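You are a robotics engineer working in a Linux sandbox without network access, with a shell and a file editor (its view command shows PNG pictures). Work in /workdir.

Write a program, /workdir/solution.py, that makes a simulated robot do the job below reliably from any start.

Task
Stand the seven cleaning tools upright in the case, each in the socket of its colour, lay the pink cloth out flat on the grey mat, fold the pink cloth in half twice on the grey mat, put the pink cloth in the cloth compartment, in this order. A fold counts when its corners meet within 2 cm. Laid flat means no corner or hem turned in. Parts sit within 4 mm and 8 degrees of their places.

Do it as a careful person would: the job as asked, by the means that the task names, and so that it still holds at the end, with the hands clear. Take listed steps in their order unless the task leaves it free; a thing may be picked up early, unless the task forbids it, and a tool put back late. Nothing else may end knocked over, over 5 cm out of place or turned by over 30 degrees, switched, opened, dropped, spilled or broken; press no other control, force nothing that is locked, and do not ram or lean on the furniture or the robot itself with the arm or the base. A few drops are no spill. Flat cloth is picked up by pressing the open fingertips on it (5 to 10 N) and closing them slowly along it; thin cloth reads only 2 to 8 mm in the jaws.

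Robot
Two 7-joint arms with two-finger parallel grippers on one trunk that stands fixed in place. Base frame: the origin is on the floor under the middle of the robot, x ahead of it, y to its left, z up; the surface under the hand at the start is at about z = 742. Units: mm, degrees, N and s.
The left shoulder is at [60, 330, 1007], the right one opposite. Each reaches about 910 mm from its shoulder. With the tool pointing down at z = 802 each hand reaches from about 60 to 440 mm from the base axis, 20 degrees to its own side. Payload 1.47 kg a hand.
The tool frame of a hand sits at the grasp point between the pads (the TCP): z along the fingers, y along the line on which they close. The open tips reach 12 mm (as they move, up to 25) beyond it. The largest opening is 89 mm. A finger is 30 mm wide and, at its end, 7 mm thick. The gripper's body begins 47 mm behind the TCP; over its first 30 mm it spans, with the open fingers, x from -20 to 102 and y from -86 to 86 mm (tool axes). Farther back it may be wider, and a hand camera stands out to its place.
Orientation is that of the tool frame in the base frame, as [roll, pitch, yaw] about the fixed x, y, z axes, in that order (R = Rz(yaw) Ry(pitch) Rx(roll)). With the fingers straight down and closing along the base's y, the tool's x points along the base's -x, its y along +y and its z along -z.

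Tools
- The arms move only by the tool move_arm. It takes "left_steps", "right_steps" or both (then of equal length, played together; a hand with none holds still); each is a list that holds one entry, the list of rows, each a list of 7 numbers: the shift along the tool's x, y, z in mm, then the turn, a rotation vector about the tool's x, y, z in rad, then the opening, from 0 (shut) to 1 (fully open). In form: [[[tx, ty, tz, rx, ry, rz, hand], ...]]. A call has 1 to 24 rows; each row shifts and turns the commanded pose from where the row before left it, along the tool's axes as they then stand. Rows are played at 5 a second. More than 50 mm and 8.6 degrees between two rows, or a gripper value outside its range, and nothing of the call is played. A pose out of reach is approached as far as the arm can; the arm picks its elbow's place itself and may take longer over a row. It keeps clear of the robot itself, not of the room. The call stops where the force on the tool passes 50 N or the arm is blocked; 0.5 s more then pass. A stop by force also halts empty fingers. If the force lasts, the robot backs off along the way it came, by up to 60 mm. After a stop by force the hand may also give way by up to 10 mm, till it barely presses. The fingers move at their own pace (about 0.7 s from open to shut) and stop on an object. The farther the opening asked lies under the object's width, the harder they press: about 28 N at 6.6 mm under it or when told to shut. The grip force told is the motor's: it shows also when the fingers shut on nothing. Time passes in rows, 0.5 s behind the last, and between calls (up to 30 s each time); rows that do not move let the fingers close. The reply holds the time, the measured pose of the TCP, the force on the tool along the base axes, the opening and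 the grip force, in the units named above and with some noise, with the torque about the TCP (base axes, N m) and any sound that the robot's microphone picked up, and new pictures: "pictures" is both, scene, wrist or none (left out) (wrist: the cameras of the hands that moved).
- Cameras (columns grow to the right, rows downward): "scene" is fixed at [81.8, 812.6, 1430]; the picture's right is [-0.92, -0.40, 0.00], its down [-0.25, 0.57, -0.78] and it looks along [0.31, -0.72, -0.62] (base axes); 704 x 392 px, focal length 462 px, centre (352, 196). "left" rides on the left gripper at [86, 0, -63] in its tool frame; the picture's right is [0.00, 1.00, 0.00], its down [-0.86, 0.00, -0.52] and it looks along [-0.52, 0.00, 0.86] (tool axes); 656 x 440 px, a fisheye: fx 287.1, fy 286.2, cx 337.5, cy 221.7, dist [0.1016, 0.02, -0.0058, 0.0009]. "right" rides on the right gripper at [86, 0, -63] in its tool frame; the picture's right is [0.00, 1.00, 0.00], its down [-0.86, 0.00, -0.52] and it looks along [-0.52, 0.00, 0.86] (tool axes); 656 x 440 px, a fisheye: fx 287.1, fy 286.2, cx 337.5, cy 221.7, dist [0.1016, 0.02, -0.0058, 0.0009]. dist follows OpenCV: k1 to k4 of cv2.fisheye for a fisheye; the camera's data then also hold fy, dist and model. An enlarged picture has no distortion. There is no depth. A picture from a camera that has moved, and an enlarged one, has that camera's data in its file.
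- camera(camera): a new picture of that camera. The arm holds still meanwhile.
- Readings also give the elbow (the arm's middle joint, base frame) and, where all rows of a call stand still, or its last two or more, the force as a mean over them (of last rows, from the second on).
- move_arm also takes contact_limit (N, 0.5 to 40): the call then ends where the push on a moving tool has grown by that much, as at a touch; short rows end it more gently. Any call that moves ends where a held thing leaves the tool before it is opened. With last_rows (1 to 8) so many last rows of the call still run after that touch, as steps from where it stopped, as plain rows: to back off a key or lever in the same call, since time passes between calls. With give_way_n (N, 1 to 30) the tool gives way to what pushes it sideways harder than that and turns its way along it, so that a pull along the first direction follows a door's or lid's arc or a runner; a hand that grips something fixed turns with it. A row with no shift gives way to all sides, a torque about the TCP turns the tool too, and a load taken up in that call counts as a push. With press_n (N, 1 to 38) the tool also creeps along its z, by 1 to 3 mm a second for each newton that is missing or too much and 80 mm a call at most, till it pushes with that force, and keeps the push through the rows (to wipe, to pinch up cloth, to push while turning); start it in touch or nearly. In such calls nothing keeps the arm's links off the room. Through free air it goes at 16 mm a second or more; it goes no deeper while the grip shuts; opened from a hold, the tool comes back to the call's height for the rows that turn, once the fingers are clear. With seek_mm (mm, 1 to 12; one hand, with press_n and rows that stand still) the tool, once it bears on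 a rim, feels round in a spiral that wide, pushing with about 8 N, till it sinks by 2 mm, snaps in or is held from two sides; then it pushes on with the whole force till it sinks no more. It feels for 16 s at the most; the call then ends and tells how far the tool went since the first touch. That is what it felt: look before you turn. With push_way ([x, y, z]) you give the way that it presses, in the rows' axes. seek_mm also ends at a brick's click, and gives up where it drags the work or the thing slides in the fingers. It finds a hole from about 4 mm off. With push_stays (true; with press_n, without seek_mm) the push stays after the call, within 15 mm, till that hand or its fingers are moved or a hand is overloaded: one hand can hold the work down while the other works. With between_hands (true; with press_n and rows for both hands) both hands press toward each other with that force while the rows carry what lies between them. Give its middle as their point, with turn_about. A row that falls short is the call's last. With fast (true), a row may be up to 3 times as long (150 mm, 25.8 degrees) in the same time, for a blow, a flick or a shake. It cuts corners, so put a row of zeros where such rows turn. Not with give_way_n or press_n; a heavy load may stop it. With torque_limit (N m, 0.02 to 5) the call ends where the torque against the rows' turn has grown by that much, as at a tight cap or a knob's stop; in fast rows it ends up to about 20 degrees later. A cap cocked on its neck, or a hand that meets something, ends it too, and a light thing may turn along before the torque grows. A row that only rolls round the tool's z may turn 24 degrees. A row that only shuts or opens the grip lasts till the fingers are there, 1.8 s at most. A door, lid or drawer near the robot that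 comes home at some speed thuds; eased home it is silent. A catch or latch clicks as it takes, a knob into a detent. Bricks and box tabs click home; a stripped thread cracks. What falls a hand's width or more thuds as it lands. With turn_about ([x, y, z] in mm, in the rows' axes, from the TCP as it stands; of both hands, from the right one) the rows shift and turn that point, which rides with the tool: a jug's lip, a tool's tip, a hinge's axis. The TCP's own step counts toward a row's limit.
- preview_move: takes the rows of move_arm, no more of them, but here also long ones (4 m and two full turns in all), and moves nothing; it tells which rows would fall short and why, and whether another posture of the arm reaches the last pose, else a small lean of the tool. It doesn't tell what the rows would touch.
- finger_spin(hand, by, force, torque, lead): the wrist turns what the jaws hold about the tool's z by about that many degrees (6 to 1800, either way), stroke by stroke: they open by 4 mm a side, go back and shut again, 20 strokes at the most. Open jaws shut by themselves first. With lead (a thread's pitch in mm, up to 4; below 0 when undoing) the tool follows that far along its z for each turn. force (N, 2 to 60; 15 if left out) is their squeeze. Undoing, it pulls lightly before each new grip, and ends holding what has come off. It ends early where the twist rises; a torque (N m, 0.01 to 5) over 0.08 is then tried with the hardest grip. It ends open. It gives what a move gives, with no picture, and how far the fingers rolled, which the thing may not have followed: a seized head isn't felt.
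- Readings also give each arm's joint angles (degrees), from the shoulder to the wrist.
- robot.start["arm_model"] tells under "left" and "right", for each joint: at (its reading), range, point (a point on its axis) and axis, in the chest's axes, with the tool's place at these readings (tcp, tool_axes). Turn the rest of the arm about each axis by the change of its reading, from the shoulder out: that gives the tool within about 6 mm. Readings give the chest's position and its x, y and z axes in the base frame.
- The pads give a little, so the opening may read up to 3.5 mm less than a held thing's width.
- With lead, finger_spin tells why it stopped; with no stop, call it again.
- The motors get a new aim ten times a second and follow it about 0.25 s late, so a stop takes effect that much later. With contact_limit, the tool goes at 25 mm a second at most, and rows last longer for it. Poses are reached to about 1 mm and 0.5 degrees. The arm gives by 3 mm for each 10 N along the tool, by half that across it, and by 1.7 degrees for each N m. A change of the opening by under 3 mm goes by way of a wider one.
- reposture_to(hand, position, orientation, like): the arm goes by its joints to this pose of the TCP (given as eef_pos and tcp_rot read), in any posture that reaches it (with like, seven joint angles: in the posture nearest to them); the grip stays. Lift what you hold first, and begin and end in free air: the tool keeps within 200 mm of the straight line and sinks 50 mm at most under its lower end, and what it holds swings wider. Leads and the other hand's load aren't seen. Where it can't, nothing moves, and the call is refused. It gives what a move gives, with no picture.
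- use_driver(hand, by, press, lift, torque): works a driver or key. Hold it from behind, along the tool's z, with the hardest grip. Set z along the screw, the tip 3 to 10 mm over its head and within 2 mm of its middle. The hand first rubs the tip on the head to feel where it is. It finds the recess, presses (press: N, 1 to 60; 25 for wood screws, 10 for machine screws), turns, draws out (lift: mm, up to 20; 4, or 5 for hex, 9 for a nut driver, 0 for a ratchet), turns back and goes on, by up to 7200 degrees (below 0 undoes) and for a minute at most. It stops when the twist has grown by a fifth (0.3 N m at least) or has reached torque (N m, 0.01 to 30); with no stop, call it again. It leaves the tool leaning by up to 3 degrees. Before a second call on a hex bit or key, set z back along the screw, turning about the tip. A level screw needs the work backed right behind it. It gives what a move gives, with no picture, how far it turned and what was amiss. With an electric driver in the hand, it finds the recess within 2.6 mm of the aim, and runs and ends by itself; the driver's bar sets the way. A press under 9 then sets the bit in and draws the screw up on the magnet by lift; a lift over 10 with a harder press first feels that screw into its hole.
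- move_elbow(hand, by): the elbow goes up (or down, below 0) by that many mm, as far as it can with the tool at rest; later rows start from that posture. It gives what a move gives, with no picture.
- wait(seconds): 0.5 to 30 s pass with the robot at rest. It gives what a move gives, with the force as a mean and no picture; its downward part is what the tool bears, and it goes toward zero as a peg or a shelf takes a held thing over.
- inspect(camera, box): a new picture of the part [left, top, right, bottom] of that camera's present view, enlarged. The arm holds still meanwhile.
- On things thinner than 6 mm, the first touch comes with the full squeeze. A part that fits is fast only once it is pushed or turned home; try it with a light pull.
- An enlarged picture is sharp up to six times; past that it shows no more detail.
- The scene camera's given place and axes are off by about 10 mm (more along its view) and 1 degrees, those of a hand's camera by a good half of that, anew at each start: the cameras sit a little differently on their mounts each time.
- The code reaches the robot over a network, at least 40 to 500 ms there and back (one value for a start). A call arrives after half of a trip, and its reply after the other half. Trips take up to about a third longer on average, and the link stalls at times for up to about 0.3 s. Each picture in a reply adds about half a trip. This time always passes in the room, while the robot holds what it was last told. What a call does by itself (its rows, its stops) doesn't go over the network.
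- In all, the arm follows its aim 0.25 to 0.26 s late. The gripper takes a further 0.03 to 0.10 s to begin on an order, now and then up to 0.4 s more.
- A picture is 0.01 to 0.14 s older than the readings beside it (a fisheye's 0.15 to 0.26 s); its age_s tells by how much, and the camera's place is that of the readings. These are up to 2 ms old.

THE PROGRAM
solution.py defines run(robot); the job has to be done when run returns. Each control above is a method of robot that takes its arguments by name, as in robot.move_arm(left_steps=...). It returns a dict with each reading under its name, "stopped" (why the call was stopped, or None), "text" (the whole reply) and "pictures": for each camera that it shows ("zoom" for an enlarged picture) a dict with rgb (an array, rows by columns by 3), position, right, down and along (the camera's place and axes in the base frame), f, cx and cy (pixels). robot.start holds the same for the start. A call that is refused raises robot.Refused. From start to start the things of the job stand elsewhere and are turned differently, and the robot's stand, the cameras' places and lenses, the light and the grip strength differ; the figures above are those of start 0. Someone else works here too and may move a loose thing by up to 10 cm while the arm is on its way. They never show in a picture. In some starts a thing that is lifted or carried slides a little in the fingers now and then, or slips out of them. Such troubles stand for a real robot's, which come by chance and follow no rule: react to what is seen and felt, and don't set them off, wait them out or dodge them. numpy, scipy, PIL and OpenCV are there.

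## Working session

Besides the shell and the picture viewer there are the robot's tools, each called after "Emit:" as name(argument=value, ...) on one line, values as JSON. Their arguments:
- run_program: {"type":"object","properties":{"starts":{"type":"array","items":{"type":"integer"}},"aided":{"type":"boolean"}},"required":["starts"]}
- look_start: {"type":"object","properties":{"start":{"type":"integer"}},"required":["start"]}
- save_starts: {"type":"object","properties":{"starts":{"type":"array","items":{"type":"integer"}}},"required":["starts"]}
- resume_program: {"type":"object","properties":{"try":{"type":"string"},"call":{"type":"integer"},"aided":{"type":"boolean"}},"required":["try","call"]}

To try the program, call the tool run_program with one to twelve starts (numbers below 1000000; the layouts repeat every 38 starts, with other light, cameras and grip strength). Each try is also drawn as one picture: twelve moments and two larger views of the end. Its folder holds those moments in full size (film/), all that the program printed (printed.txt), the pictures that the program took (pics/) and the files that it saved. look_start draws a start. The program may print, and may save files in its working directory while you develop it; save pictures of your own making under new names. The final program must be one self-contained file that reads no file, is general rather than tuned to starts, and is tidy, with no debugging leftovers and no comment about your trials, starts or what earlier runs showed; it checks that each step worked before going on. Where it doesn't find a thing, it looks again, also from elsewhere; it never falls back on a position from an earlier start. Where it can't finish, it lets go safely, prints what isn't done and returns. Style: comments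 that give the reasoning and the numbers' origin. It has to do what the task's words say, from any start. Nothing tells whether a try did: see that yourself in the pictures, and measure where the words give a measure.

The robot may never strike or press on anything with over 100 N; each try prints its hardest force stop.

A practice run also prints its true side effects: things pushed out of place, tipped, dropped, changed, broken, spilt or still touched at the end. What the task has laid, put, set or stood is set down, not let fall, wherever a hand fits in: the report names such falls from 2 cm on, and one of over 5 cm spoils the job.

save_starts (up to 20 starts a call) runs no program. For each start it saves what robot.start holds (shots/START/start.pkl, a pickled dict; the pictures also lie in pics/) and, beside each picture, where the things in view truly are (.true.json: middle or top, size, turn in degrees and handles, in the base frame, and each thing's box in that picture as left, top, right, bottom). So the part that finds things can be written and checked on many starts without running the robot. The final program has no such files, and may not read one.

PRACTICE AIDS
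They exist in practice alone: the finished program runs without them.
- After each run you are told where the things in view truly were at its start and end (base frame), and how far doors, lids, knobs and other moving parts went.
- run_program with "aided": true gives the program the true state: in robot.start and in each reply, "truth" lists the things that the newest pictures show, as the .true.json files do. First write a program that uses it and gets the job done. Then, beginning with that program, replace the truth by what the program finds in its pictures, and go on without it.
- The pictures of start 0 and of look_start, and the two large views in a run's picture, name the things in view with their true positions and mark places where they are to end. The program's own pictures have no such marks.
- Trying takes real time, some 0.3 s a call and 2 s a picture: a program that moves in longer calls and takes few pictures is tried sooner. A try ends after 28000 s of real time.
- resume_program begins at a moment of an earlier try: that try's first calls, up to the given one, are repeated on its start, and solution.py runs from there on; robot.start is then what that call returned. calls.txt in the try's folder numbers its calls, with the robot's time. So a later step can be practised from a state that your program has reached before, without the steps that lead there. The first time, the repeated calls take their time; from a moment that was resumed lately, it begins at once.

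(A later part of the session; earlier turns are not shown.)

```bash
cd /workdir; cat src/60_cloth.py src/70_run.py
```

```text
# ------------------------------------------------------------------------------------------
# Spreading the cloth
# ------------------------------------------------------------------------------------------
# Standing on their corners, the fingers take the cloth along; standing flat, they often slide.
INWARD_TILT = (12, 20, 28)
ANY_TILT = (*INWARD_TILT, 0, -12, 38, -22, -32)
# Ways of laying hanging cloth down, as (distance from the end, height, lean). The hands go
# further than the cloth is long, so that its end is dragged a little and can't tuck under.
STRIP_PATH = ((420, 370, 0), (310, 325, 0), (170, 225, 0), (0, 150, 0))
TRIANGLE_PATH = ((300, 230, 0), (215, 180, 0), (100, 110, 0), (25, 45, 15), (0, 15, 25))
SHEET_PATH = ((290, 235, 0), (215, 190, 0), (100, 115, 0), (25, 50, -10), (-8, 28, -20), (0, 10, -15))

# Strokes over a corner that is turned in, as (distance inward, height) from 32 mm within its crease.
# The outward one turns back a tip that lies on top; the inward one rolls the crease off one beneath.
OUTWARD = ((0, 14), (0, 5), (0, 1.5), (-42, 1.5))
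INWARD = ((0, 14), (-38, 14), (-38, 10), (-28, 7), (-19, 0))


def rectangle(near, far, half):
    return np.array([(near, -half), (far, -half), (far, half), (near, half)], float)


# Where the cloth ends up, from the line between the hands.
TRIANGLE = np.array([(0, -150), (0, 150), (200, 0)])
SHEET = rectangle(-20, CLOTH_SIZE - 60, HALF)
SHEET_TURNS = np.arange(-10, 11, 5)     # more would not fit on the mat


class Spreader(Handler):
    """Gets the cloth from any heap to lying flat on the mat.

    One hand takes it beside a free corner and draws it out into a strip, whose far end is the
    opposite corner. Laid down by these two, it forms a triangle with a third corner at the apex.
    Held beside two neighbouring corners, it hangs open and is laid out."""

    def __init__(self, site):
        super().__init__(site)
        self.known_corners = []     # where the last step has left corners of the cloth
        self.pulls = []             # the ends of the laid sheet that are yet to be pulled
        self.strokes = []           # and the strokes that its corners may yet get
        self.relaid = False         # whether the last step was to lay it out by two corners

    def overview(self, hand):
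        """A view from over the mat, and the cloth's rough outline in it."""
        rig, mat = self.rig, self.site.mat
        if not self.holding(rig.other(hand)):
            rig.rest(rig.other(hand))
        with suppress(FellShort):
            rig.move(hand.to(hand.view_pose(at_height(mat.middle, MAT_Z), 420, above=18), OPEN))
        rig.settle()
        return Outline.seen(hand.look(), mat.middle, 450)

    def look(self, hand=None, heights=False):
        """The outline of the cloth on the mat; its heights take three more views."""
        rig, hand = self.rig, hand or self.rig.right
        outline = self.overview(hand)
        if outline is None or np.any(np.abs(self.site.mat.to_local(outline.middle)) > MAT_SIZE / 2):
            raise Astray("the cloth is not on the mat")
        view = hand.look_closely(outline.grown(12))
        outline = Outline.seen(view, outline.middle, 240) or outline
        if heights:
            others = []
            for slant, aside in ((28, 0), (-12, 26), (-12, -26)):
                rig.move(hand.to(hand.view_pose(at_height(outline.middle, MAT_Z), 380, slant, above=18, aside=aside)))
                rig.settle()
                others.append(hand.look_closely(outline.grown(20)))
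            outline.measure_heights(view, others)
        return outline

    def likelihood(self, corner):
        return corner.promise + any(length(corner.at - known) < 45 for known in self.known_corners) / 2

    def pair_holds(self, edges, tilts, sides=(1, -1)):
        """(cost, hold) for the ways in which the two hands can pinch pleats into two edges.
        The cloth is to trail to the left (side 1) or the right (-1) of the line between them."""
        middle, line = (edges[0].middle + edges[1].middle) / 2, bearing(edges[1].middle - edges[0].middle)
        ahead = np.mean([hand.heading(middle) for hand in self.rig.hands])
        hands = self.rig.hands[::-1] if wrap(line - ahead) > 0 else self.rig.hands
        for cost, poses in self.pinches({hand: pleat_poses(edge, tilts) for hand, edge in zip(hands, edges)}):
            for side in sides:
                yield cost, Hold(Frame(middle, line + 90 * side), poses)

    def plans(self, holds, turns, shape, path, sequel=lambda goal: 0, shift=(0, 0)):
        """(cost, hold, goal) for laying each hold down with each turn that leaves the arms
        uncrossed. sequel gives what the next step will cost from there."""
        places = {}
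        for (cost, hold), turn in itertools.product(holds, turns):
            tips = {hand: hold.frame.to_local(pose.to_base(TIP)) for hand, pose in hold.poses.items()}
            if tips[self.rig.left][1] * np.cos(np.radians(turn)) <= 0:
                continue
            if turn not in places:
                stations = {hand: [tip, tip + (0.85 * path[0][0], 0)] for hand, tip in tips.items()}
                strain, goal = self.place(turn, shape, stations, shift)
                places[turn] = strain + sequel(goal), goal.middle
            strain, middle = places[turn]
            yield cost + strain, hold, Frame(middle, wrap(turn, hold.frame.turn))

    def first_hold(self, outline):
        """The best one-handed hold beside a free corner, and whether that corner lies back along
        the outline (way 1) or ahead (-1). Failing that, a hold away from any corner."""
        edges, options = [], []
        for corner, way in itertools.product(outline.corners[:5], (1, -1)):
            edge, doubt = outline.edge(corner.along + way * OFF_CORNER)
            short = max(OFF_CORNER - corner.runs[int(way < 0)], 0)
            edges.append((doubt - 2 * self.likelihood(corner) + short / 30, edge, way))
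        for along in np.arange(0, len(outline.points) * OUTLINE_PITCH, 30):
            edges.append((*outline.edge(along)[::-1], 1))
        for doubt, edge, way in sorted(edges, key=lambda entry: entry[0]):
            if len(options) < 12 and outline.off_corners(edge):
                options += [(doubt + cost / 20 + way * hand.side / 10 + hand.side / 10, Hold(edge, poses), way)
                            for hand in self.rig.hands for cost, poses in self.pinches({hand: pleat_poses(edge, ANY_TILT)})]
        if not options:
            raise Astray("no edge of the cloth can be reached")
        return min(options, key=lambda option: option[0])[1:]

    def draw_out(self, hold, twist):
        """Lifts the cloth by one hand and drags its lower end into the other one's reach."""
        (hand,), hold, plans = hold.poses, hold.moved(hold.present), []
        for turn in range(50, 151, 10):
            cost, goal = self.place(-hand.side * turn, [(80, 0), (200, -90), (200, 90), (300, -90), (300, 90), (370, 0)],
                                    {hand: [(0, 0), (360, 0)], self.rig.other(hand): [(200, -50), (200, 50)]})
            plans += [(cost + abs(turn - 100) / 100 + abs(off) / 30,
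                       Hold(Frame(hold.frame.middle, hold.frame.turn + twist + off), hold.poses), goal)
                      for off in range(-60, 61, 20)]
        hold, goal = self.choose(plans, STRIP_PATH, "draw the cloth out")
        self.hoist(hold, goal, *STRIP_PATH[0][:2], over=80)
        self.lay(hold, goal, STRIP_PATH)
        return goal

    def far_edges(self, hand, strip):
        """Looks at the free end of a strip for places beside the corner there, which may be
        curled or half hidden. This hold only has to stretch the strip, so any near it will do."""
        end = strip.to_base((220, 0))
        with suppress(FellShort):
            self.rig.move(hand.to(hand.view_pose(at_height(end, MAT_Z), 300, 10), OPEN))
        self.rig.settle()
        outline = Outline.seen(hand.look_closely(at_height(strip.to_base(rectangle(60, 340, 130)), MAT_Z)), end, 200)
        if outline is None:
            raise Slipped("the cloth is not where it was laid")
        distances = length(outline.points - strip.middle) * (strip.to_local(outline.points)[:, 0] > 60)
        if distances.max() < 140:
            raise Setback("the cloth hangs bunched up")
        ends = [corner.along for corner in outline.corners
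                if corner.promise > 0.2 and length(corner.at - strip.middle) > distances.max() - 15]
        edges = [outline.edge(along + way * OFF_CORNER) for along in (*ends, np.argmax(distances) * OUTLINE_PITCH) for way in (1, -1)]
        log('far', distances.max(), [(round(c.promise, 2), strip.to_local(c.at), c.runs) for c in outline.corners if c.along in ends], [round(e[1], 2) for e in edges])
        return outline, [edge for edge, _ in sorted(edges, key=lambda option: option[1]) if outline.off_corners(edge)]

    def apex_edges(self, hand, way):
        """Looks for the free corner at the end of the hem that begins by the other hand, and for
        the place beside it on its other hem, which lies that way along the outline."""
        outline, edges = self.look(hand), []
        for corner in outline.broad_corners:
            offset = self.rig.other(hand).tip[:2] - corner.at
            edge, doubt = outline.edge(corner.along + way * OFF_CORNER)
            if 150 < length(offset) < CLOTH_SIZE and corner.sides[int(way > 0)] @ unit(offset) > 0.75 and doubt < 0.7:
                log('apex', corner.blunt, length(offset), corner.runs, doubt)
                edges.append((doubt - corner.runs[int(way < 0)] / 200, edge))
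        return outline, [edge for _, edge in sorted(edges, key=lambda option: option[0])]

    def join(self, anchor, outline, edges, side, width, turns, shape, path, **wishes):
        """The free hand joins the anchoring one on one of these edges, and they lay the cloth
        down, trailing to the left (side 1) or right (-1) of the line from the anchor to the
        other hand. Returns hold and goal, or None if there is no way to."""
        first, = anchor.poses
        second = self.rig.other(first)
        for edge in edges:
            line = bearing(edge.middle - first.tip[:2])
            frame = Frame((edge.middle + first.tip[:2]) / 2, line + 90 * side)
            options = self.pinches({first: [(0, first.pose)], second: pleat_poses(edge, ANY_TILT)})
            for _, poses in sorted(options, key=lambda option: option[0]):
                # Each hand will turn its pleat to run toward the other.
                twists = {first: line - anchor.present.turn, second: line + 180 - edge.turn}
                slack = Hold(frame, {hand: Pose.putting(TIP, at_height(pose.to_base(TIP), MAT_Z), pose.yaw + wrap(twists[hand]),
                                                        INWARD_TILT[0] * toward(line + 180 * (hand is second)))
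                                     for hand, pose in poses.items()})
                plans = self.plans([(0, slack.widened((width - slack.width) / 2))],
                                   turns + 90 * (side - first.side), shape, path, **wishes)
                try:
                    hold, goal = self.choose(plans, path, "lay the cloth down")
                except NoRoom:
                    continue
                self.pinch(self.hover(Hold(frame, poses), outline))
                return self.lay_taut(hold, goal, path), goal
        return None

    def lay_taut(self, hold, goal, path):
        back, height = path[1][0], path[0][1]
        slack = hold.widened((length(self.rig.left.tip - self.rig.right.tip) - hold.width) / 2 - 6)
        self.hoist(slack, goal, back, height, over=HALF / 2)
        hold = self.stretch(hold, goal, back, height)
        self.lay(hold, goal, path)
        return hold

    def leave_sheet(self, hold, goal, side=1):
        """The sheet is least tidy where it was held, most so on the left (side 1) or the right of
        the way it trails. So it is first pulled away from there."""
        self.release(hold.poses)
        turn = 90 * round(goal.turn / 90)
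        self.pulls, self.strokes = [turn - 90 * side * k for k in range(2, 8)], [OUTWARD, INWARD, OUTWARD]
        self.known_corners = []

    def open_up(self, outline):
        """From a heap by way of strip and triangle to the open sheet."""
        anchor, way = self.first_hold(outline)
        first, = anchor.poses
        second = self.rig.other(first)

        def apex_cost(goal):
            """Will the second arm get past the first one to the apex?"""
            tips = {first: (0, 150 * way), second: (160, -20 * way)}
            poses = {hand: Pose.putting(TIP, at_height(goal.to_base(tip), MAT_Z + HOVER * (hand is second)),
                                        hand.heading(goal.middle)) for hand, tip in tips.items()}
            return (max(40 - arm_clearance(poses, 0), 0) / 10
                    + max(length((poses[second].tcp - second.shoulder)[:2]) - 660, 0) / 15)

        log('anchor', first.name, way, anchor.frame.middle)
        self.pinch(self.hover(anchor, outline))
        self.known_corners = []
        for twist in (0, 60, -60):
            seen = self.far_edges(second, self.draw_out(anchor, twist))
            if self.join(anchor, *seen, way, 300, way * np.arange(-40, 21, 10), TRIANGLE, TRIANGLE_PATH, sequel=apex_cost):
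                self.known_corners = [second.tip[:2]]
                self.release([second])
                laid = self.join(anchor, *self.apex_edges(second, -way), -way, 245, SHEET_TURNS, SHEET, SHEET_PATH, shift=(100, 40 * way))
                return self.leave_sheet(*laid, -way) if laid else self.release([first])
            self.rig.rest(second)
        raise Setback("the second hand found no place on the cloth")

    def lay_by_end(self, outline):
        """Lays the cloth out anew from two free corners with a whole hem between them, held
        beside them on their other hems. Tells whether there were such corners."""
        options = []
        for first, second in outline.hems():
            edges, doubts = zip(outline.edge(first.along - OFF_CORNER), outline.edge(second.along + OFF_CORNER))
            likelihood = self.likelihood(first) + self.likelihood(second)
            log('end', first.at, second.at, doubts, likelihood)
            # On a cloth that is nearly open, even a curled corner is surely one of its own.
            if max(doubts) < 1 + outline.share and likelihood > 1 - outline.share:
                plans = self.plans(self.pair_holds(edges, ANY_TILT, (1,)), np.r_[SHEET_TURNS, SHEET_TURNS + 180],
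                                   SHEET, SHEET_PATH, shift=(100, 0))
                with suppress(NoRoom):
                    options.append((sum(doubts) - likelihood, *self.choose(plans, SHEET_PATH, "lay the cloth out")))
        if options:
            _, hold, goal = min(options, key=lambda option: option[0])
            self.pinch(self.hover(hold, outline))
            self.leave_sheet(self.lay_taut(hold, goal, SHEET_PATH), goal)
        return bool(options)

    def on_mat(self, points, margin=0.0):
        return np.all(np.abs(self.site.mat.to_local(points)) < MAT_SIZE / 2 - margin)

    def pull(self, outline, turn):
        """Slides the sheet so that it trails with that bearing, by the leading corners or else
        by the middle between them. The mat holds the rest back, which takes out ridges and
        unrolls a hem that is tucked under."""
        k = outline.side_before(turn)
        frame = Frame(outline.mid_side(k).middle, turn)
        inward, along = frame.to_local(outline.points).T
        # A short side may have a corner tucked under, where pressing would leave a crease.
        lacking = CLOTH_SIZE - outline.sides[k]
        aside = max(outline.sides[k] / 2 - 25 - max(1.5 * lacking, 0), 80)

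        def touches(hand, station):
            point = at_height(frame.to_base((inward[np.abs(along - station) < 15].min() + 24, station)), MAT_Z)
            for outward, yaw in itertools.product((0, 15, -15, 28, -28, 42), (turn, turn + 180)):
                lean = 10 * toward(turn) + outward * toward(hand.heading(point))
                yield abs(outward) / 40, Pose.putting(TIP, point + corner_drop(length(lean)) * UP, yaw, lean)

        (left, right), gaps = self.rig.hands, {1: 70, 2: 0}
        room = MAT_SIZE / 2 @ np.abs(toward(turn)) - frame.to_local(self.site.mat.middle)[0] + inward.min() - 20
        longest = np.clip(room, 60 if outline.share < 0.95 else 10, 110)
        plans = [(cost - 3 * len(poses) - way / 20, Hold(frame, poses), Frame(frame.to_base((-way, 0)), turn))
                 for stations in ({left: aside, right: -aside}, {left: -aside, right: aside}, {left: 0}, {right: 0})
                 for cost, poses in self.pinches({hand: touches(hand, at) for hand, at in stations.items()}, gaps[len(stations)])
                 for way in np.arange(longest, 9, -15)]
        hold, goal = self.choose(plans, ((0, 0, 0),), "pull the cloth smooth")
        log('pull', turn, length(goal.middle - frame.middle), aside, [h.side * int(length(p.lean)) for h, p in hold.poses.items()])
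        self.press(self.hover(hold, outline, gaps[len(hold.poses)]), DRAW)
        self.draw(hold.poses, frame, length(goal.middle - frame.middle), np.clip(lacking / 2 + 5, 3, 10))

    def fingertips(self, frame, z, path):
        """The hold of one closed hand at a frame and height, its flat side along the frame's x."""
        options = [(abs(lean) / 10, Pose.putting(TIP, at_height(frame.middle, z), frame.turn + side, lean * toward(frame.turn)))
                   for lean in (0, -12, 12, -24, 24, -36, 36) for side in (90, -90)]
        plans = [(cost + length(frame.middle - hand.shoulder[:2]) / 300, Hold(frame, poses), frame)
                 for hand in self.rig.hands for cost, poses in self.pinches({hand: options}, 0)]
        return self.choose(plans, path, "stroke the cloth")[0]

    def stroke(self, hold, path):
        for station in path:
            self.rig.move(together(hold.at(hold.frame, *station), stride=5))
        self.rig.move(together(hold.at(hold.frame, path[-1][0], 90), stride=20))

    def smooth_corners(self, outline):
        """Gives each corner that is turned in the next kind of stroke. Tells whether it did."""
        ears = [corner for corner in outline.broad_corners if corner.blunt > 6 and self.strokes]
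        path = self.strokes.pop(0) if ears else None
        for corner in ears:
            log('ear', corner.blunt, corner.at, len(self.strokes))
            turn = bearing(corner.sides.sum(axis=0))
            with suppress(NoRoom):
                hold = self.fingertips(Frame(corner.at + 32 * toward(turn), turn), MAT_Z + 2, path)
                # The heights have to be finer than the arm knows them, so they count from a touch.
                self.press(self.hover(hold, outline, 0), 3)
                self.stroke(Hold(hold.frame, {hand: hand.pose for hand in hold.poses}), path)
        return bool(ears)

    def is_flat(self, outline):
        """A hem turned in takes 20 mm off two sides, and more than a corner's tip leaves 15
        missing. While many pulls are still to come, even low ridges are not put up with."""
        log('flat?', outline.share, outline.sides, outline.missing)
        leeway = 1 - len(self.pulls) / 12
        return (outline.share > 0.95 and np.all(np.abs(outline.sides - CLOTH_SIZE) < 15 * leeway)
                and outline.missing.max() < 9 + 4 * leeway and self.on_mat(outline.points))

    def spread(self, outline):
        """Takes the cloth one step nearer to lying flat."""
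        if self.pulls and outline.share > 0.6:
            return self.pull(outline, self.pulls.pop(0))
        self.pulls, outline = [], self.look(heights=True)
        # If laying it out by two corners has left it doubled, they were not its own.
        self.relaid = (outline.share > 0.7 or not self.relaid) and self.lay_by_end(outline)
        if not self.relaid:
            self.open_up(outline)

    def fetch(self):
        """Brings the cloth from wherever it lies to the middle of the mat."""
        site, rig = self.site, self.rig
        rig.rest(rig.right)
        outline = site.search(rig.left, lambda view: Outline.seen(view, site.mat.to_base(TABLE_FROM_MAT.mean(axis=0)), 480), "cloth")
        middle = outline.points.mean(axis=0)
        places = (middle + np.array([0.0, 0.4, 0.8])[:, None, None] * (outline.points[::150] - middle)).reshape(-1, 2)
        for place, hand in itertools.product(places[site.on_table(places, 30)], rig.hands):
            heading, point = hand.heading(place), at_height(place, site.ground(place))
            options = [(0, Pose.putting(finger_reach(PINCH_GAP) * UP, point + corner_drop(tilt) * UP, heading, tilt * toward(heading)))
                       for tilt in (*INWARD_TILT, -12, 40)]
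            for _, poses in self.pinches({hand: options}):
                hold = Hold(Frame(place, heading), poses)
                self.pinch(self.hover(hold, outline))
                return self.let_go()
        raise Setback("the cloth is out of reach")

    def let_go(self):
        """Lays what the hands hold on the mat and takes them clear. It is lowered on a slope,
        since it would coil up into a tight heap if it came straight down."""
        rig, mat = self.rig, self.site.mat
        hands = [hand for hand in rig.hands if self.holding(hand)]
        for hand in rig.hands:
            if hand not in hands:
                rig.move(hand.to(gap=max(hand.asked_gap, 20)))
                rig.rest(hand)
        if hands:
            middle = np.mean([hand.tip for hand in hands], axis=0)
            way, height = (np.array([115, -115 * hands[0].side]), 360) if len(hands) == 1 else (np.array([100, 0]), 240)
            stations = at_height(middle, MAT_Z + height), at_height(mat.middle + way, MAT_Z + height), at_height(mat.middle - way, MAT_Z + 22)
            rig.move(*(together({hand: hand.tip_pose(hand.tip - middle + station, hand.pose.yaw) for hand in hands}, stride=20)
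                       for station in stations))
            self.release(hands)
        for hand in hands:
            rig.rest(hand)


# ------------------------------------------------------------------------------------------
# The job
# ------------------------------------------------------------------------------------------
def run(robot):
    troubles = Setback, robot.Refused

    def make_safe(let_go):
        for _ in range(3):
            try:
                return let_go()
            except troubles as trouble:
                print(f"While letting go: {trouble}")

    def persist(step, let_go, tries):
        """Repeats a step, each time from a new look, till it tells that its work is done."""
        for _ in range(tries):
            try:
                if step():
                    return True
            except troubles as trouble:
                print(f"Setback: {trouble}")
                make_safe(let_go)
        return False

    site = Site(Rig(robot))
    packer, folder = Packer(site), Folder(site)
    packed = persist(site.survey, packer.let_go, 3) and persist(packer.step, packer.let_go, 14)
    stowed = packed and persist(folder.step, folder.let_go, 36)
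    # The cloth has been carried past the tools, so they get a last look.
    packed = persist(packer.step, packer.let_go, 4) if stowed else packed
    make_safe(packer.let_go)

    undone = [f"stand the {kind.name} in its socket" for kind in KINDS if not (packed or site.packed(kind))]
    if not stowed:
        undone += ["lay the cloth out flat and fold it", "fold it a second time", "put it in its compartment"][len(folder.trails):]
    print("Not done: " + "; ".join(undone) if undone else "The kit is packed.")
```

```bash
cd /workdir; cat src/50_clothsee.py src/55_handling.py
```

```text
# ------------------------------------------------------------------------------------------
# Seeing the cloth
# ------------------------------------------------------------------------------------------
OUTLINE_PITCH = 0.5
# A pinch leaves a crease. From this far off a corner on, the cloth's weight flattens it again;
# nearer, the corner would stay turned up.
OFF_CORNER = 46.0


def pinkness(view):
    """Above 0 on the cloth. Red exceeds green there by a fifth of their sum or more, in light
    and in shade; unlike on the red and the purple tool, blue lies between the two."""
    red, green, blue = cv2.split(cv2.GaussianBlur(view.rgb, (0, 0), 0.7))
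    excess = red - green
    return np.minimum.reduce([excess - 0.13 * (red + green) - 3,
                              4 * (blue - green - 0.06 * excess), 2 * (red - blue) + 0.3 * excess])


@dataclass
class Corner:
    """A sharp, jutting point of the cloth's outline."""
    along: float            # how far round the outline it is
    at: np.ndarray
    sides: np.ndarray       # unit vectors away from the point, forward and back along the outline
    runs: np.ndarray        # how far the outline keeps about straight along each of them
    blunt: float            # how far the outline stays behind the point where the sides meet
    height: float

    @property
    def angle(self):
        return np.degrees(np.arccos(np.clip(self.sides[0] @ self.sides[1], -1, 1)))

    @property
    def promise(self):
        """From 0 to 1: how much this looks like one of the cloth's own corners, lying free.
        Those are sharp and square with straight hems, where a fold is rounded and raised."""
        return (np.exp(-((self.angle - 88) / 25) ** 2 - (self.blunt / 1.6) ** 2 - (self.height / 8) ** 2)
                * np.sqrt(np.prod(np.clip(self.runs / 45, 0, 1))))


class Outline:
    """The cloth's outline, anticlockwise, as it falls on the level z that the cloth lies on."""

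    def __init__(self, points, z=MAT_Z):
        self.points, self.z = points, z
        self.heights = np.zeros(len(points))
        self.share = cv2.contourArea(points.astype(np.float32)) / CLOTH_SIZE ** 2
        self.middle = (points.min(axis=0) + points.max(axis=0)) / 2

    @classmethod
    def seen(cls, view, middle, half, z=MAT_Z):
        """The outline of the largest pink patch within half of middle, or None."""
        pitch = max(OUTLINE_PITCH, half / 600)
        grid = level_grid(middle, half, z, pitch)
        pink = view.resample(pinkness(view), grid) > 0
        contours, _ = cv2.findContours(pink.astype(np.uint8), cv2.RETR_EXTERNAL, cv2.CHAIN_APPROX_NONE)
        contour = max(contours, key=cv2.contourArea, default=None)
        if contour is None or cv2.contourArea(contour) * pitch ** 2 < 0.05 * CLOTH_SIZE ** 2:
            return None
        if cv2.contourArea(contour, oriented=True) < 0:
            contour = contour[::-1]
        points = gaussian_filter1d(grid[contour[:, 0, 1], contour[:, 0, 0], :2], 1.0, axis=0, mode="wrap")
        way = np.r_[0, np.cumsum(length(np.diff(points, axis=0)))]
        even = np.arange(0, way[-1], OUTLINE_PITCH)
        return cls(np.stack([np.interp(even, way, column) for column in points.T], axis=1), z)

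    def grown(self, margin):
        """The outline's points, that much further out, on its level."""
        forward = unit(np.roll(self.points, -6, axis=0) - np.roll(self.points, 6, axis=0))
        return at_height(self.points + margin * forward[:, ::-1] * [1, -1], self.z)

    def measure_heights(self, view, others):
        """Each point of the outline lies somewhere on its ray in the view that it came from:
        no lower than where that ray first runs over pink in all the other views."""
        levels = np.arange(0.0, 41.0, 2.0)
        feet = self.grown(-1.5)
        rays = (view.position - feet) / (view.position[2] - self.z)
        points = feet + levels[:, None, None] * rays
        pink = np.all([(other.sample(pinkness(other), points) > 0) | ~other.shows(points) for other in others], axis=0)
        pink[-1] = True
        self.heights = levels[np.argmax(pink, axis=0)]

    def still_in(self, view):
        """Whether all the pink in a later view can belong to a cloth within this outline."""
        grid = level_grid(self.middle, 260, self.z, 4.0)
        pink = grid[view.resample(pinkness(view), grid) > 0]
        polygon = self.points[::8].astype(np.float32)
        # A heap is up to 60 mm high, so each ray is followed that far up.
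        rays = (view.position - pink) / (view.position[2] - self.z)
        within = [any(cv2.pointPolygonTest(polygon, tuple((foot + height * ray)[:2]), True) > -8
                      for height in (0, 20, 40, 60)) for foot, ray in zip(pink[::7], rays[::7])]
        return len(within) > 10 and np.mean(within) > 0.93

    def _indices(self, along, start, stop):
        steps = (along + np.arange(start, stop, np.sign(stop - start) * OUTLINE_PITCH)) / OUTLINE_PITCH
        return np.rint(steps).astype(int) % len(self.points)

    def _stretch(self, along, start, stop):
        """The outline from start to stop mm beyond a point on it (negative: before it)."""
        return self.points[self._indices(along, start, stop)]

    def corners_at(self, scale):
        """The outline's corners, best first, each judged by the stretch from a half to twice
        that far off on either side."""
        reach = int(scale / OUTLINE_PITCH)
        chords = (np.roll(self.points, -reach, axis=0) - self.points) @ [1, 1j]
        bend = np.degrees(np.angle(chords * np.roll(chords, reach).conj()))
        corners = []
        for index in np.flatnonzero((bend > 35) & (bend == maximum_filter1d(bend, 2 * reach, mode="wrap"))):
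            along, anchors, sides, runs = index * OUTLINE_PITCH, [], [], []
            for way in (1, -1):
                far = self._stretch(along, way * scale / 2, way * 330)
                first, _, last = thirds = far[:reach // 2 * 3].reshape(3, -1, 2).mean(axis=1)
                # A hem may curve gently; it has ended where it has swerved by 30 degrees.
                swerved = unit(far[reach:] - far[:-reach]) @ unit(last - first) < np.cos(np.radians(30))
                anchors.append(thirds.mean(axis=0))
                sides.append(unit(last - first))
                runs.append(scale + OUTLINE_PITCH * np.argmax(np.r_[swerved, True]))
            meet = anchors[0] + sides[0] * np.linalg.lstsq(np.c_[sides[0], -sides[1]], anchors[1] - anchors[0], rcond=None)[0][0]
            corners.append(Corner(along, self.points[index], np.array(sides), np.array(runs),
                                  length(self._stretch(along, -0.8 * scale, 0.8 * scale) - meet).min(),
                                  np.percentile(self.heights[self._indices(along, -14, 14)], 70)))
        return sorted(corners, key=lambda corner: -corner.promise)

    @cached_property
    def corners(self):
        return self.corners_at(5)

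    @cached_property
    def broad_corners(self):
        """Those that are about square as a whole, whatever has become of their tips."""
        return [corner for corner in self.corners_at(24) if 50 < corner.angle < 125]

    def edge(self, along):
        """The frame at a point of the outline whose x points inward, and how unfit the edge is
        there to be pinched: 0 where it is straight and on the ground, 1 where that is doubtful."""
        piece = self._stretch(along, -22, 22)
        frame = Frame(piece[22:-22].mean(axis=0), bearing(piece[-1] - piece[0]) + 90)
        return frame, np.ptp(frame.to_local(piece)[:, 0]) / 10 + self.heights[self._indices(along, -22, 22)].mean() / 12

    def off_corners(self, edge):
        return all(length(corner.at - edge.middle) > OFF_CORNER - 8 for corner in self.corners if corner.promise > 0.4)

    def hems(self):
        """Each pair of corners that a whole, fairly straight hem could join, in the outline's order."""
        for first, second in itertools.permutations(self.corners, 2):
            way = (second.along - first.along) % (len(self.points) * OUTLINE_PITCH)
            chord = length(second.at - first.at)
            if chord > CLOTH_SIZE - 25 and way < min(chord + 15, CLOTH_SIZE + 25):
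                yield first, second

    @cached_property
    def quad(self):
        """The four corners, anticlockwise, in which lines along the sides of a flat or folded
        cloth meet."""
        box = cv2.boxPoints(cv2.minAreaRect(self.points.astype(np.float32)))
        quad = box[np.argsort([bearing(point - box.mean(axis=0)) for point in box])].astype(float)
        for _ in range(2):
            normals, distances = [], []
            for start, end in zip(quad, np.roll(quad, -1, axis=0)):
                side = Frame((start + end) / 2, bearing(end - start))
                along, inward = side.to_local(self.points).T
                near = (np.abs(along) < 0.4 * length(end - start)) & (inward < side.to_local(self.middle)[1] / 2)
                slope, offset = np.polyfit(along[near], inward[near], 1) if near.sum() > 20 else (0, 0)
                normals.append(toward(side.turn + np.degrees(np.arctan(slope)) + 90))
                distances.append(normals[-1] @ side.to_base((0, offset)))
            quad = np.array([np.linalg.solve([normals[k - 1], normals[k]], [distances[k - 1], distances[k]])
                             for k in range(4)])
        return quad

    @property
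    def sides(self):
        """The lengths of the quad's sides; side k runs from its corner k to the next."""
        return length(np.roll(self.quad, -1, axis=0) - self.quad)

    @property
    def missing(self):
        """How far the cloth stays behind each corner of the quad."""
        return cKDTree(self.points).query(self.quad)[0]

    def mid_side(self, k):
        """The frame on the outline half way along a side of the quad, its x pointing across.
        What a hem lacks in length has gone into ridges, which show as kinks in the outline."""
        middles = (self.quad + np.roll(self.quad, -1, axis=0)) / 2
        frame = Frame(middles[k % 4], bearing(middles[(k + 2) % 4] - middles[k % 4]))
        inward, along = frame.to_local(self.points).T
        start, end = along[inward < 25].min(), along[inward < 25].max()
        stations = np.linspace(start + 20, end - 20, 35)
        edge = np.array([inward[np.abs(along - station) < 1].min() for station in stations])
        kinks = np.abs(np.diff(edge) - np.median(np.diff(edge))) ** 3 + 0.01
        lacking = np.clip(CLOTH_SIZE + 5 - (end - start), 0, 16) * (end - start > 1.5 * HALF)
        shift = lacking / 2 * np.average(np.repeat([-1, 1], 17), weights=kinks)
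        return Frame(frame.to_base((edge[13:22].mean(), stations[17] + shift)), frame.turn)

    def side_before(self, turn):
        """The side of the quad from which the cloth extends with about that bearing."""
        return int(np.argmin((self.quad + np.roll(self.quad, -1, axis=0)) @ toward(turn)))


# ------------------------------------------------------------------------------------------
# Pinching cloth up, carrying it and laying it down
# ------------------------------------------------------------------------------------------
PINCH_GAP = 45.0    # from a narrower start, the pleat is too low to be held
FOLD_GAP = 58.0     # a taller pleat comes more evenly from both sides
HOVER = 55.0
PRESS, DRAW = 8.0, 5.0      # N on the cloth, to pinch it and to slide it
THINNEST = 0.7      # the fingers read under 0.3 mm on nothing and over 1 mm on cloth


def together(poses, rise=0.0, **options):
    """One leg of a move for several hands; a hand whose pose is None stays where it is."""
    return {hand: hand.to(pose and pose + rise * UP, **options)[hand] for hand, pose in poses.items()}


def within_reach(poses):
    """These poses, each leaning as much more or less as its arm needs."""
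    return {hand: hand.raised(pose, 0) for hand, pose in poses.items()}


def shortfall(poses):
    """By how many degrees in all the hands would miss the leans of these poses."""
    return sum(length(pose.lean - poses[hand].lean) for hand, pose in within_reach(poses).items())


def arm_clearance(poses, gap):
    """The room between the two hands and arms (55 mm in radius, elbows up) at these poses."""
    shapes = []
    for hand, pose in poses.items():
        back = pose.to_local(hand.shoulder)
        wrist = pose.to_base(at_height(WRIST_ASIDE * unit(back[:2]), -WRIST_BACK))
        span, out = length(wrist - hand.shoulder), unit(wrist - hand.shoulder)
        along = (UPPER_ARM ** 2 - FOREARM ** 2 + span ** 2) / (2 * span)
        elbow = hand.shoulder + along * out + np.sqrt(max(UPPER_ARM ** 2 - along ** 2, 0)) * unit(UP - out[2] * out)
        links = np.r_[np.linspace(pose.to_base(-WRIST_BACK * UP), wrist, 4), np.linspace(wrist, elbow, 14)]
        shapes.append([(pose.to_base(hand_points(hand, gap)[::3]), 0), (links, 55)])
    return min(cKDTree(a).query(b)[0].min() - radius_a - radius_b
               for (a, radius_a), (b, radius_b) in itertools.product(*shapes))


def pleat_poses(edge, tilts):
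    """(cost, pose) for the ways to pinch a pleat into an edge, closing along it. Tilted inward,
    the fingers stand on their outer corners, just within the edge; otherwise on the inner ones."""
    for (rank, tilt), side in itertools.product(enumerate(tilts), (1, -1)):
        corner, inside = (-15, 6) if tilt > 0 else (15, 26 + tilt / 3)
        yield rank, Pose.putting(np.array([side * corner, 0, finger_reach(PINCH_GAP)]),
                                 at_height(edge.to_base((inside, 0)), MAT_Z),
                                 edge.turn + 90 - 90 * side, tilt * toward(edge.turn))


@dataclass(frozen=True)
class Hold:
    """The hands' poses on the cloth, with a frame between them whose x points to where the
    cloth is to trail from them, and the share of a path's lean that there is room for."""
    frame: Frame
    poses: dict
    leaning: float = 1.0

    def moved(self, frame):
        """The same hold in another frame, which it gets to by the shorter turn."""
        frame = Frame(frame.middle, wrap(frame.turn, self.frame.turn))
        return Hold(frame, {hand: pose.moved_with(self.frame, frame) for hand, pose in self.poses.items()}, self.leaning)

    def ideal(self, frame, back=0.0, height=0.0, lean=0.0):
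        """The poses when the hold is back short of another frame and that much higher, with
        the fingers leaning toward the trailing cloth."""
        poses, turning = {}, swing(self.leaning * lean * toward(frame.turn)).as_matrix()
        for hand, pose in self.moved(frame).poses.items():
            tip, axes = pose.to_base(TIP) + at_height(back * toward(frame.turn), height), turning @ pose.axes
            poses[hand] = Pose.with_axes(tip - axes @ TIP, axes, pose.yaw)
            # One hand alone can turn the other way round instead.
            if len(self.poses) > 1 and abs(pose.yaw - hand.heading(tip)) > WRIST_TURN:
                raise Setback(f"the {hand.name} wrist can't turn that far")
        return poses

    def at(self, *station, **more):
        return within_reach(self.ideal(*station, **more))

    @property
    def present(self):
        """Where the frame of a one-handed hold has been taken to by now."""
        (hand, pose), = self.poses.items()
        start, now = (Frame(each.to_base(TIP)[:2], each.yaw) for each in (pose, hand.pose))
        return Frame(now.to_base(start.to_local(self.frame.middle)), self.frame.turn + now.turn - start.turn)

    @property
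    def width(self):
        return length(np.subtract(*(pose.to_base(TIP)[:2] for pose in self.poses.values())))

    def widened(self, by):
        """The same hold with each hand that much further from the middle."""
        middle = np.mean([pose.to_base(TIP) for pose in self.poses.values()], axis=0)
        return replace(self, poses={hand: pose + by * unit(at_height(pose.to_base(TIP) - middle, 0))
                                    for hand, pose in self.poses.items()})


class Handler:
    """The motions that all work on the cloth is made of."""

    def __init__(self, site):
        self.site, self.rig = site, site.rig

    # -------------------------------------------------------------------------- planning
    def crowding(self, poses, gap=0.0):
        """0 where the hands have ample room at these poses, and infinite where they have none."""
        for hand, pose in poses.items():
            if (not hand.reaches(pose) or abs(wrap(pose.yaw - hand.heading(pose.tcp))) > WRIST_TURN - 14
                    or self.site.clearance((pose + 6 * UP).to_base(hand_points(hand, gap))) < 5):
                return np.inf
        room = arm_clearance(poses, gap) if len(poses) > 1 else np.inf
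        return max(40 - room, 0) / 10 if room > 15 else np.inf

    def pinches(self, options, gap=FOLD_GAP):
        """(cost, poses) for the combinations of each hand's options that there is room for."""
        usable = [[(cost, hand, Pose(pose.tcp, wrap(pose.yaw, hand.heading(pose.tcp)), pose.lean)) for cost, pose in choices
                   if self.holding(hand) or hand.reaches(pose + 50 * UP) and self.crowding({hand: pose}, gap) == 0][:6]
                  for hand, choices in options.items()]
        for combination in itertools.product(*usable):
            poses = {hand: pose for _, hand, pose in combination}
            cost = sum(cost + (wrap(pose.yaw - hand.heading(pose.tcp)) / 170) ** 4 for cost, hand, pose in combination)
            cost += self.crowding(poses, gap)
            if len(poses) > 1 and arm_clearance({hand: pose + (0 if self.holding(hand) else HOVER) * UP
                                                 for hand, pose in poses.items()}, gap) < 5:
                continue
            if cost < np.inf:
                yield cost, poses

    def place(self, turn, shape, stations, shift=(0, 0)):
        """The cost and the best frame with that turn for laying down a shape: on the mat, still
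        well within it after a shift, and with each hand's stations in its easy reach. All of
        these are given in that frame."""
        mat, turned = self.site.mat, Frame(np.zeros(2), turn)
        middles = level_grid(mat.middle, 190, 0, 5).reshape(-1, 1, 3)[..., :2]
        laid, shifted = (mat.to_local(middles + turned.to_base(points)) for points in (shape, np.add(shape, shift)))
        cost = ((np.maximum(np.abs(laid) + 15 - MAT_SIZE / 2, 0) / 4) ** 2
                + (np.maximum(np.abs(shifted) + 35 - MAT_SIZE / 2, 0) / 25) ** 2).sum(axis=(1, 2))
        cost += length(shifted.mean(axis=1)) / 300
        for hand, points in stations.items():
            distance = length(middles + turned.to_base(points) - hand.shoulder[:2])
            cost += ((np.maximum(distance - 660, 0) / 50) ** 2 + (np.maximum(310 - distance, 0) / 25) ** 2).sum(axis=1)
        return cost.min(), Frame(middles[np.argmin(cost), 0], turn)

    def choose(self, plans, path, purpose):
        """Hold and goal of the best (cost, hold, goal), counting the room along the path too."""
        least, best = np.inf, None
        plans = [(cost + 4 * (1 - leaning), replace(hold, leaning=leaning), goal)
                 for cost, hold, goal in plans for leaning in (1, 0.6, 0.2)]
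        for cost, hold, goal in sorted(plans, key=lambda plan: plan[0]):
            if cost >= least:
                break
            with suppress(Setback):
                cost += max(self.crowding(hold.at(goal, *station)) for station in (path[0], *path[-2:]))
                if cost < least:
                    least, best = cost, (hold, goal)
        if best is None:
            raise NoRoom(f"there is no room to {purpose}")
        return best

    # -------------------------------------------------------------------------- moving
    def holding(self, hand):
        return hand.asked_gap < 1 and hand.gap > THINNEST

    def check_hold(self, hands):
        if not all(self.holding(hand) for hand in hands):
            raise Slipped("the cloth is not between the fingers")

    def hover(self, hold, outline, gap=PINCH_GAP):
        """Brings the open hands over their places and makes sure that the cloth is still there."""
        hands = [hand for hand in self.rig.hands if hand in hold.poses and not self.holding(hand)]
        for hand in self.rig.hands:
            if hand not in hold.poses and not self.holding(hand):
                self.rig.rest(hand)
        # The hand that is over the mat goes first, and each comes in from its own side.
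        for hand in sorted(hands, key=lambda hand: length(hand.tip[:2] - outline.middle)):
            self.site.travel(hand, hold.widened(15).at(hold.frame, height=HOVER + 15)[hand], gap)
        self.rig.settle()
        if len(hands) == len(hold.poses) and not outline.still_in(hands[-1].look()):
            raise Setback("the cloth is no longer where it was")
        return {hand: hold.poses[hand] for hand in hands}

    def press(self, poses, force):
        self.rig.move(together(poses, 30, stride=20), together(poses, 15, stride=15))
        self.rig.move(together(poses, 5, stride=10))
        self.rig.move(together(dict.fromkeys(poses), rows=8), press_n=force)

    def pinch(self, poses):
        """Presses, closes the fingers slowly and lifts a little."""
        rig = self.rig
        self.press(poses, PRESS)
        for _ in range(6):
            # Cloth that buckles away between the closing fingers is reported as lost.
            with suppress(Slipped):
                rig.move(together(dict.fromkeys(poses), gap=0, rows=10), together(dict.fromkeys(poses), rows=2), press_n=PRESS)
                break
            for hand in poses:
                hand.asked_gap = hand.gap
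        closed = {hand: hand.pose for hand in poses}
        rig.move(together(closed, 10, stride=5), together(closed, 30, stride=15))
        self.check_hold(poses)

    def hoist(self, hold, goal, back, height, over):
        """Lifts the cloth till it hangs, moving over it by that much so as not to drag it, and
        takes it to where laying it down begins."""
        start, end = hold.frame.to_base((over, 0)), goal.to_base((back, 0))
        frames = [Frame(start + share * (end - start), hold.frame.turn + share * (goal.turn - hold.frame.turn))
                  for share in np.linspace(0, 1, 6 if len(hold.poses) > 1 else 2)]
        self.rig.move(together(hold.at(hold.frame, over / 2, height / 2), stride=25),
                      *(together(hold.at(frame, 0, height), stride=25) for frame in frames))
        self.check_hold(hold.poses)

    def stretch(self, hold, goal, back, height):
        """Moves the hands apart till the cloth between them is taut, and eases it a little."""
        if not self.rig.move(together(hold.widened(45).at(goal, back, height), stride=4), contact_limit=2):
            raise Slipped("the cloth did not come taut")
        taut = Hold(goal, {hand: hand.pose for hand in hold.poses})
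        hold = hold.widened((taut.width - hold.width - 4) / 2)
        self.rig.move(together(hold.at(goal, back, height)))
        return hold

    def lay(self, hold, goal, path):
        """Lets the cloth come to rest, then draws it down along the path."""
        rig = self.rig
        rig.move(together(hold.at(goal, *path[0]), stride=25), together(dict.fromkeys(hold.poses), rows=3))
        rig.move(*(together(hold.at(goal, *station), stride=np.clip(before[1] / 8, 10, 25))
                   for before, station in zip(path, path[1:])))
        self.check_hold(hold.poses)

    def release(self, hands):
        """Opens the fingers a little and rises. Leaning fingers first draw out sideways, or the
        lower one would lift the cloth again."""
        poses, drawn = {hand: hand.pose + 6 * UP for hand in hands}, {}
        for hand, pose in poses.items():
            across = unit(at_height(pose.axes[:, 1], 0))
            drawn[hand] = hand.raised(pose + -75 * (pose.axes[:, 2] @ across) * across, 4)
        self.rig.move(together(poses, gap=20, rows=3), together(drawn, stride=10))
        self.rig.move(together({hand: hand.raised(pose, 80) for hand, pose in drawn.items()}, stride=25))

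    def draw(self, hands, frame, ahead, apart):
        """Draws the cloth that trails from the frame along under the pressing fingers, which
        also move apart, and takes the hands off it."""
        def present():
            return Hold(frame, {hand: hand.pose for hand in hands})

        self.rig.move(together(present().widened(apart).at(frame, -ahead), stride=6), press_n=DRAW)
        self.rig.move(together(present().at(frame, height=20), stride=10), together(present().at(frame, height=95)))
```

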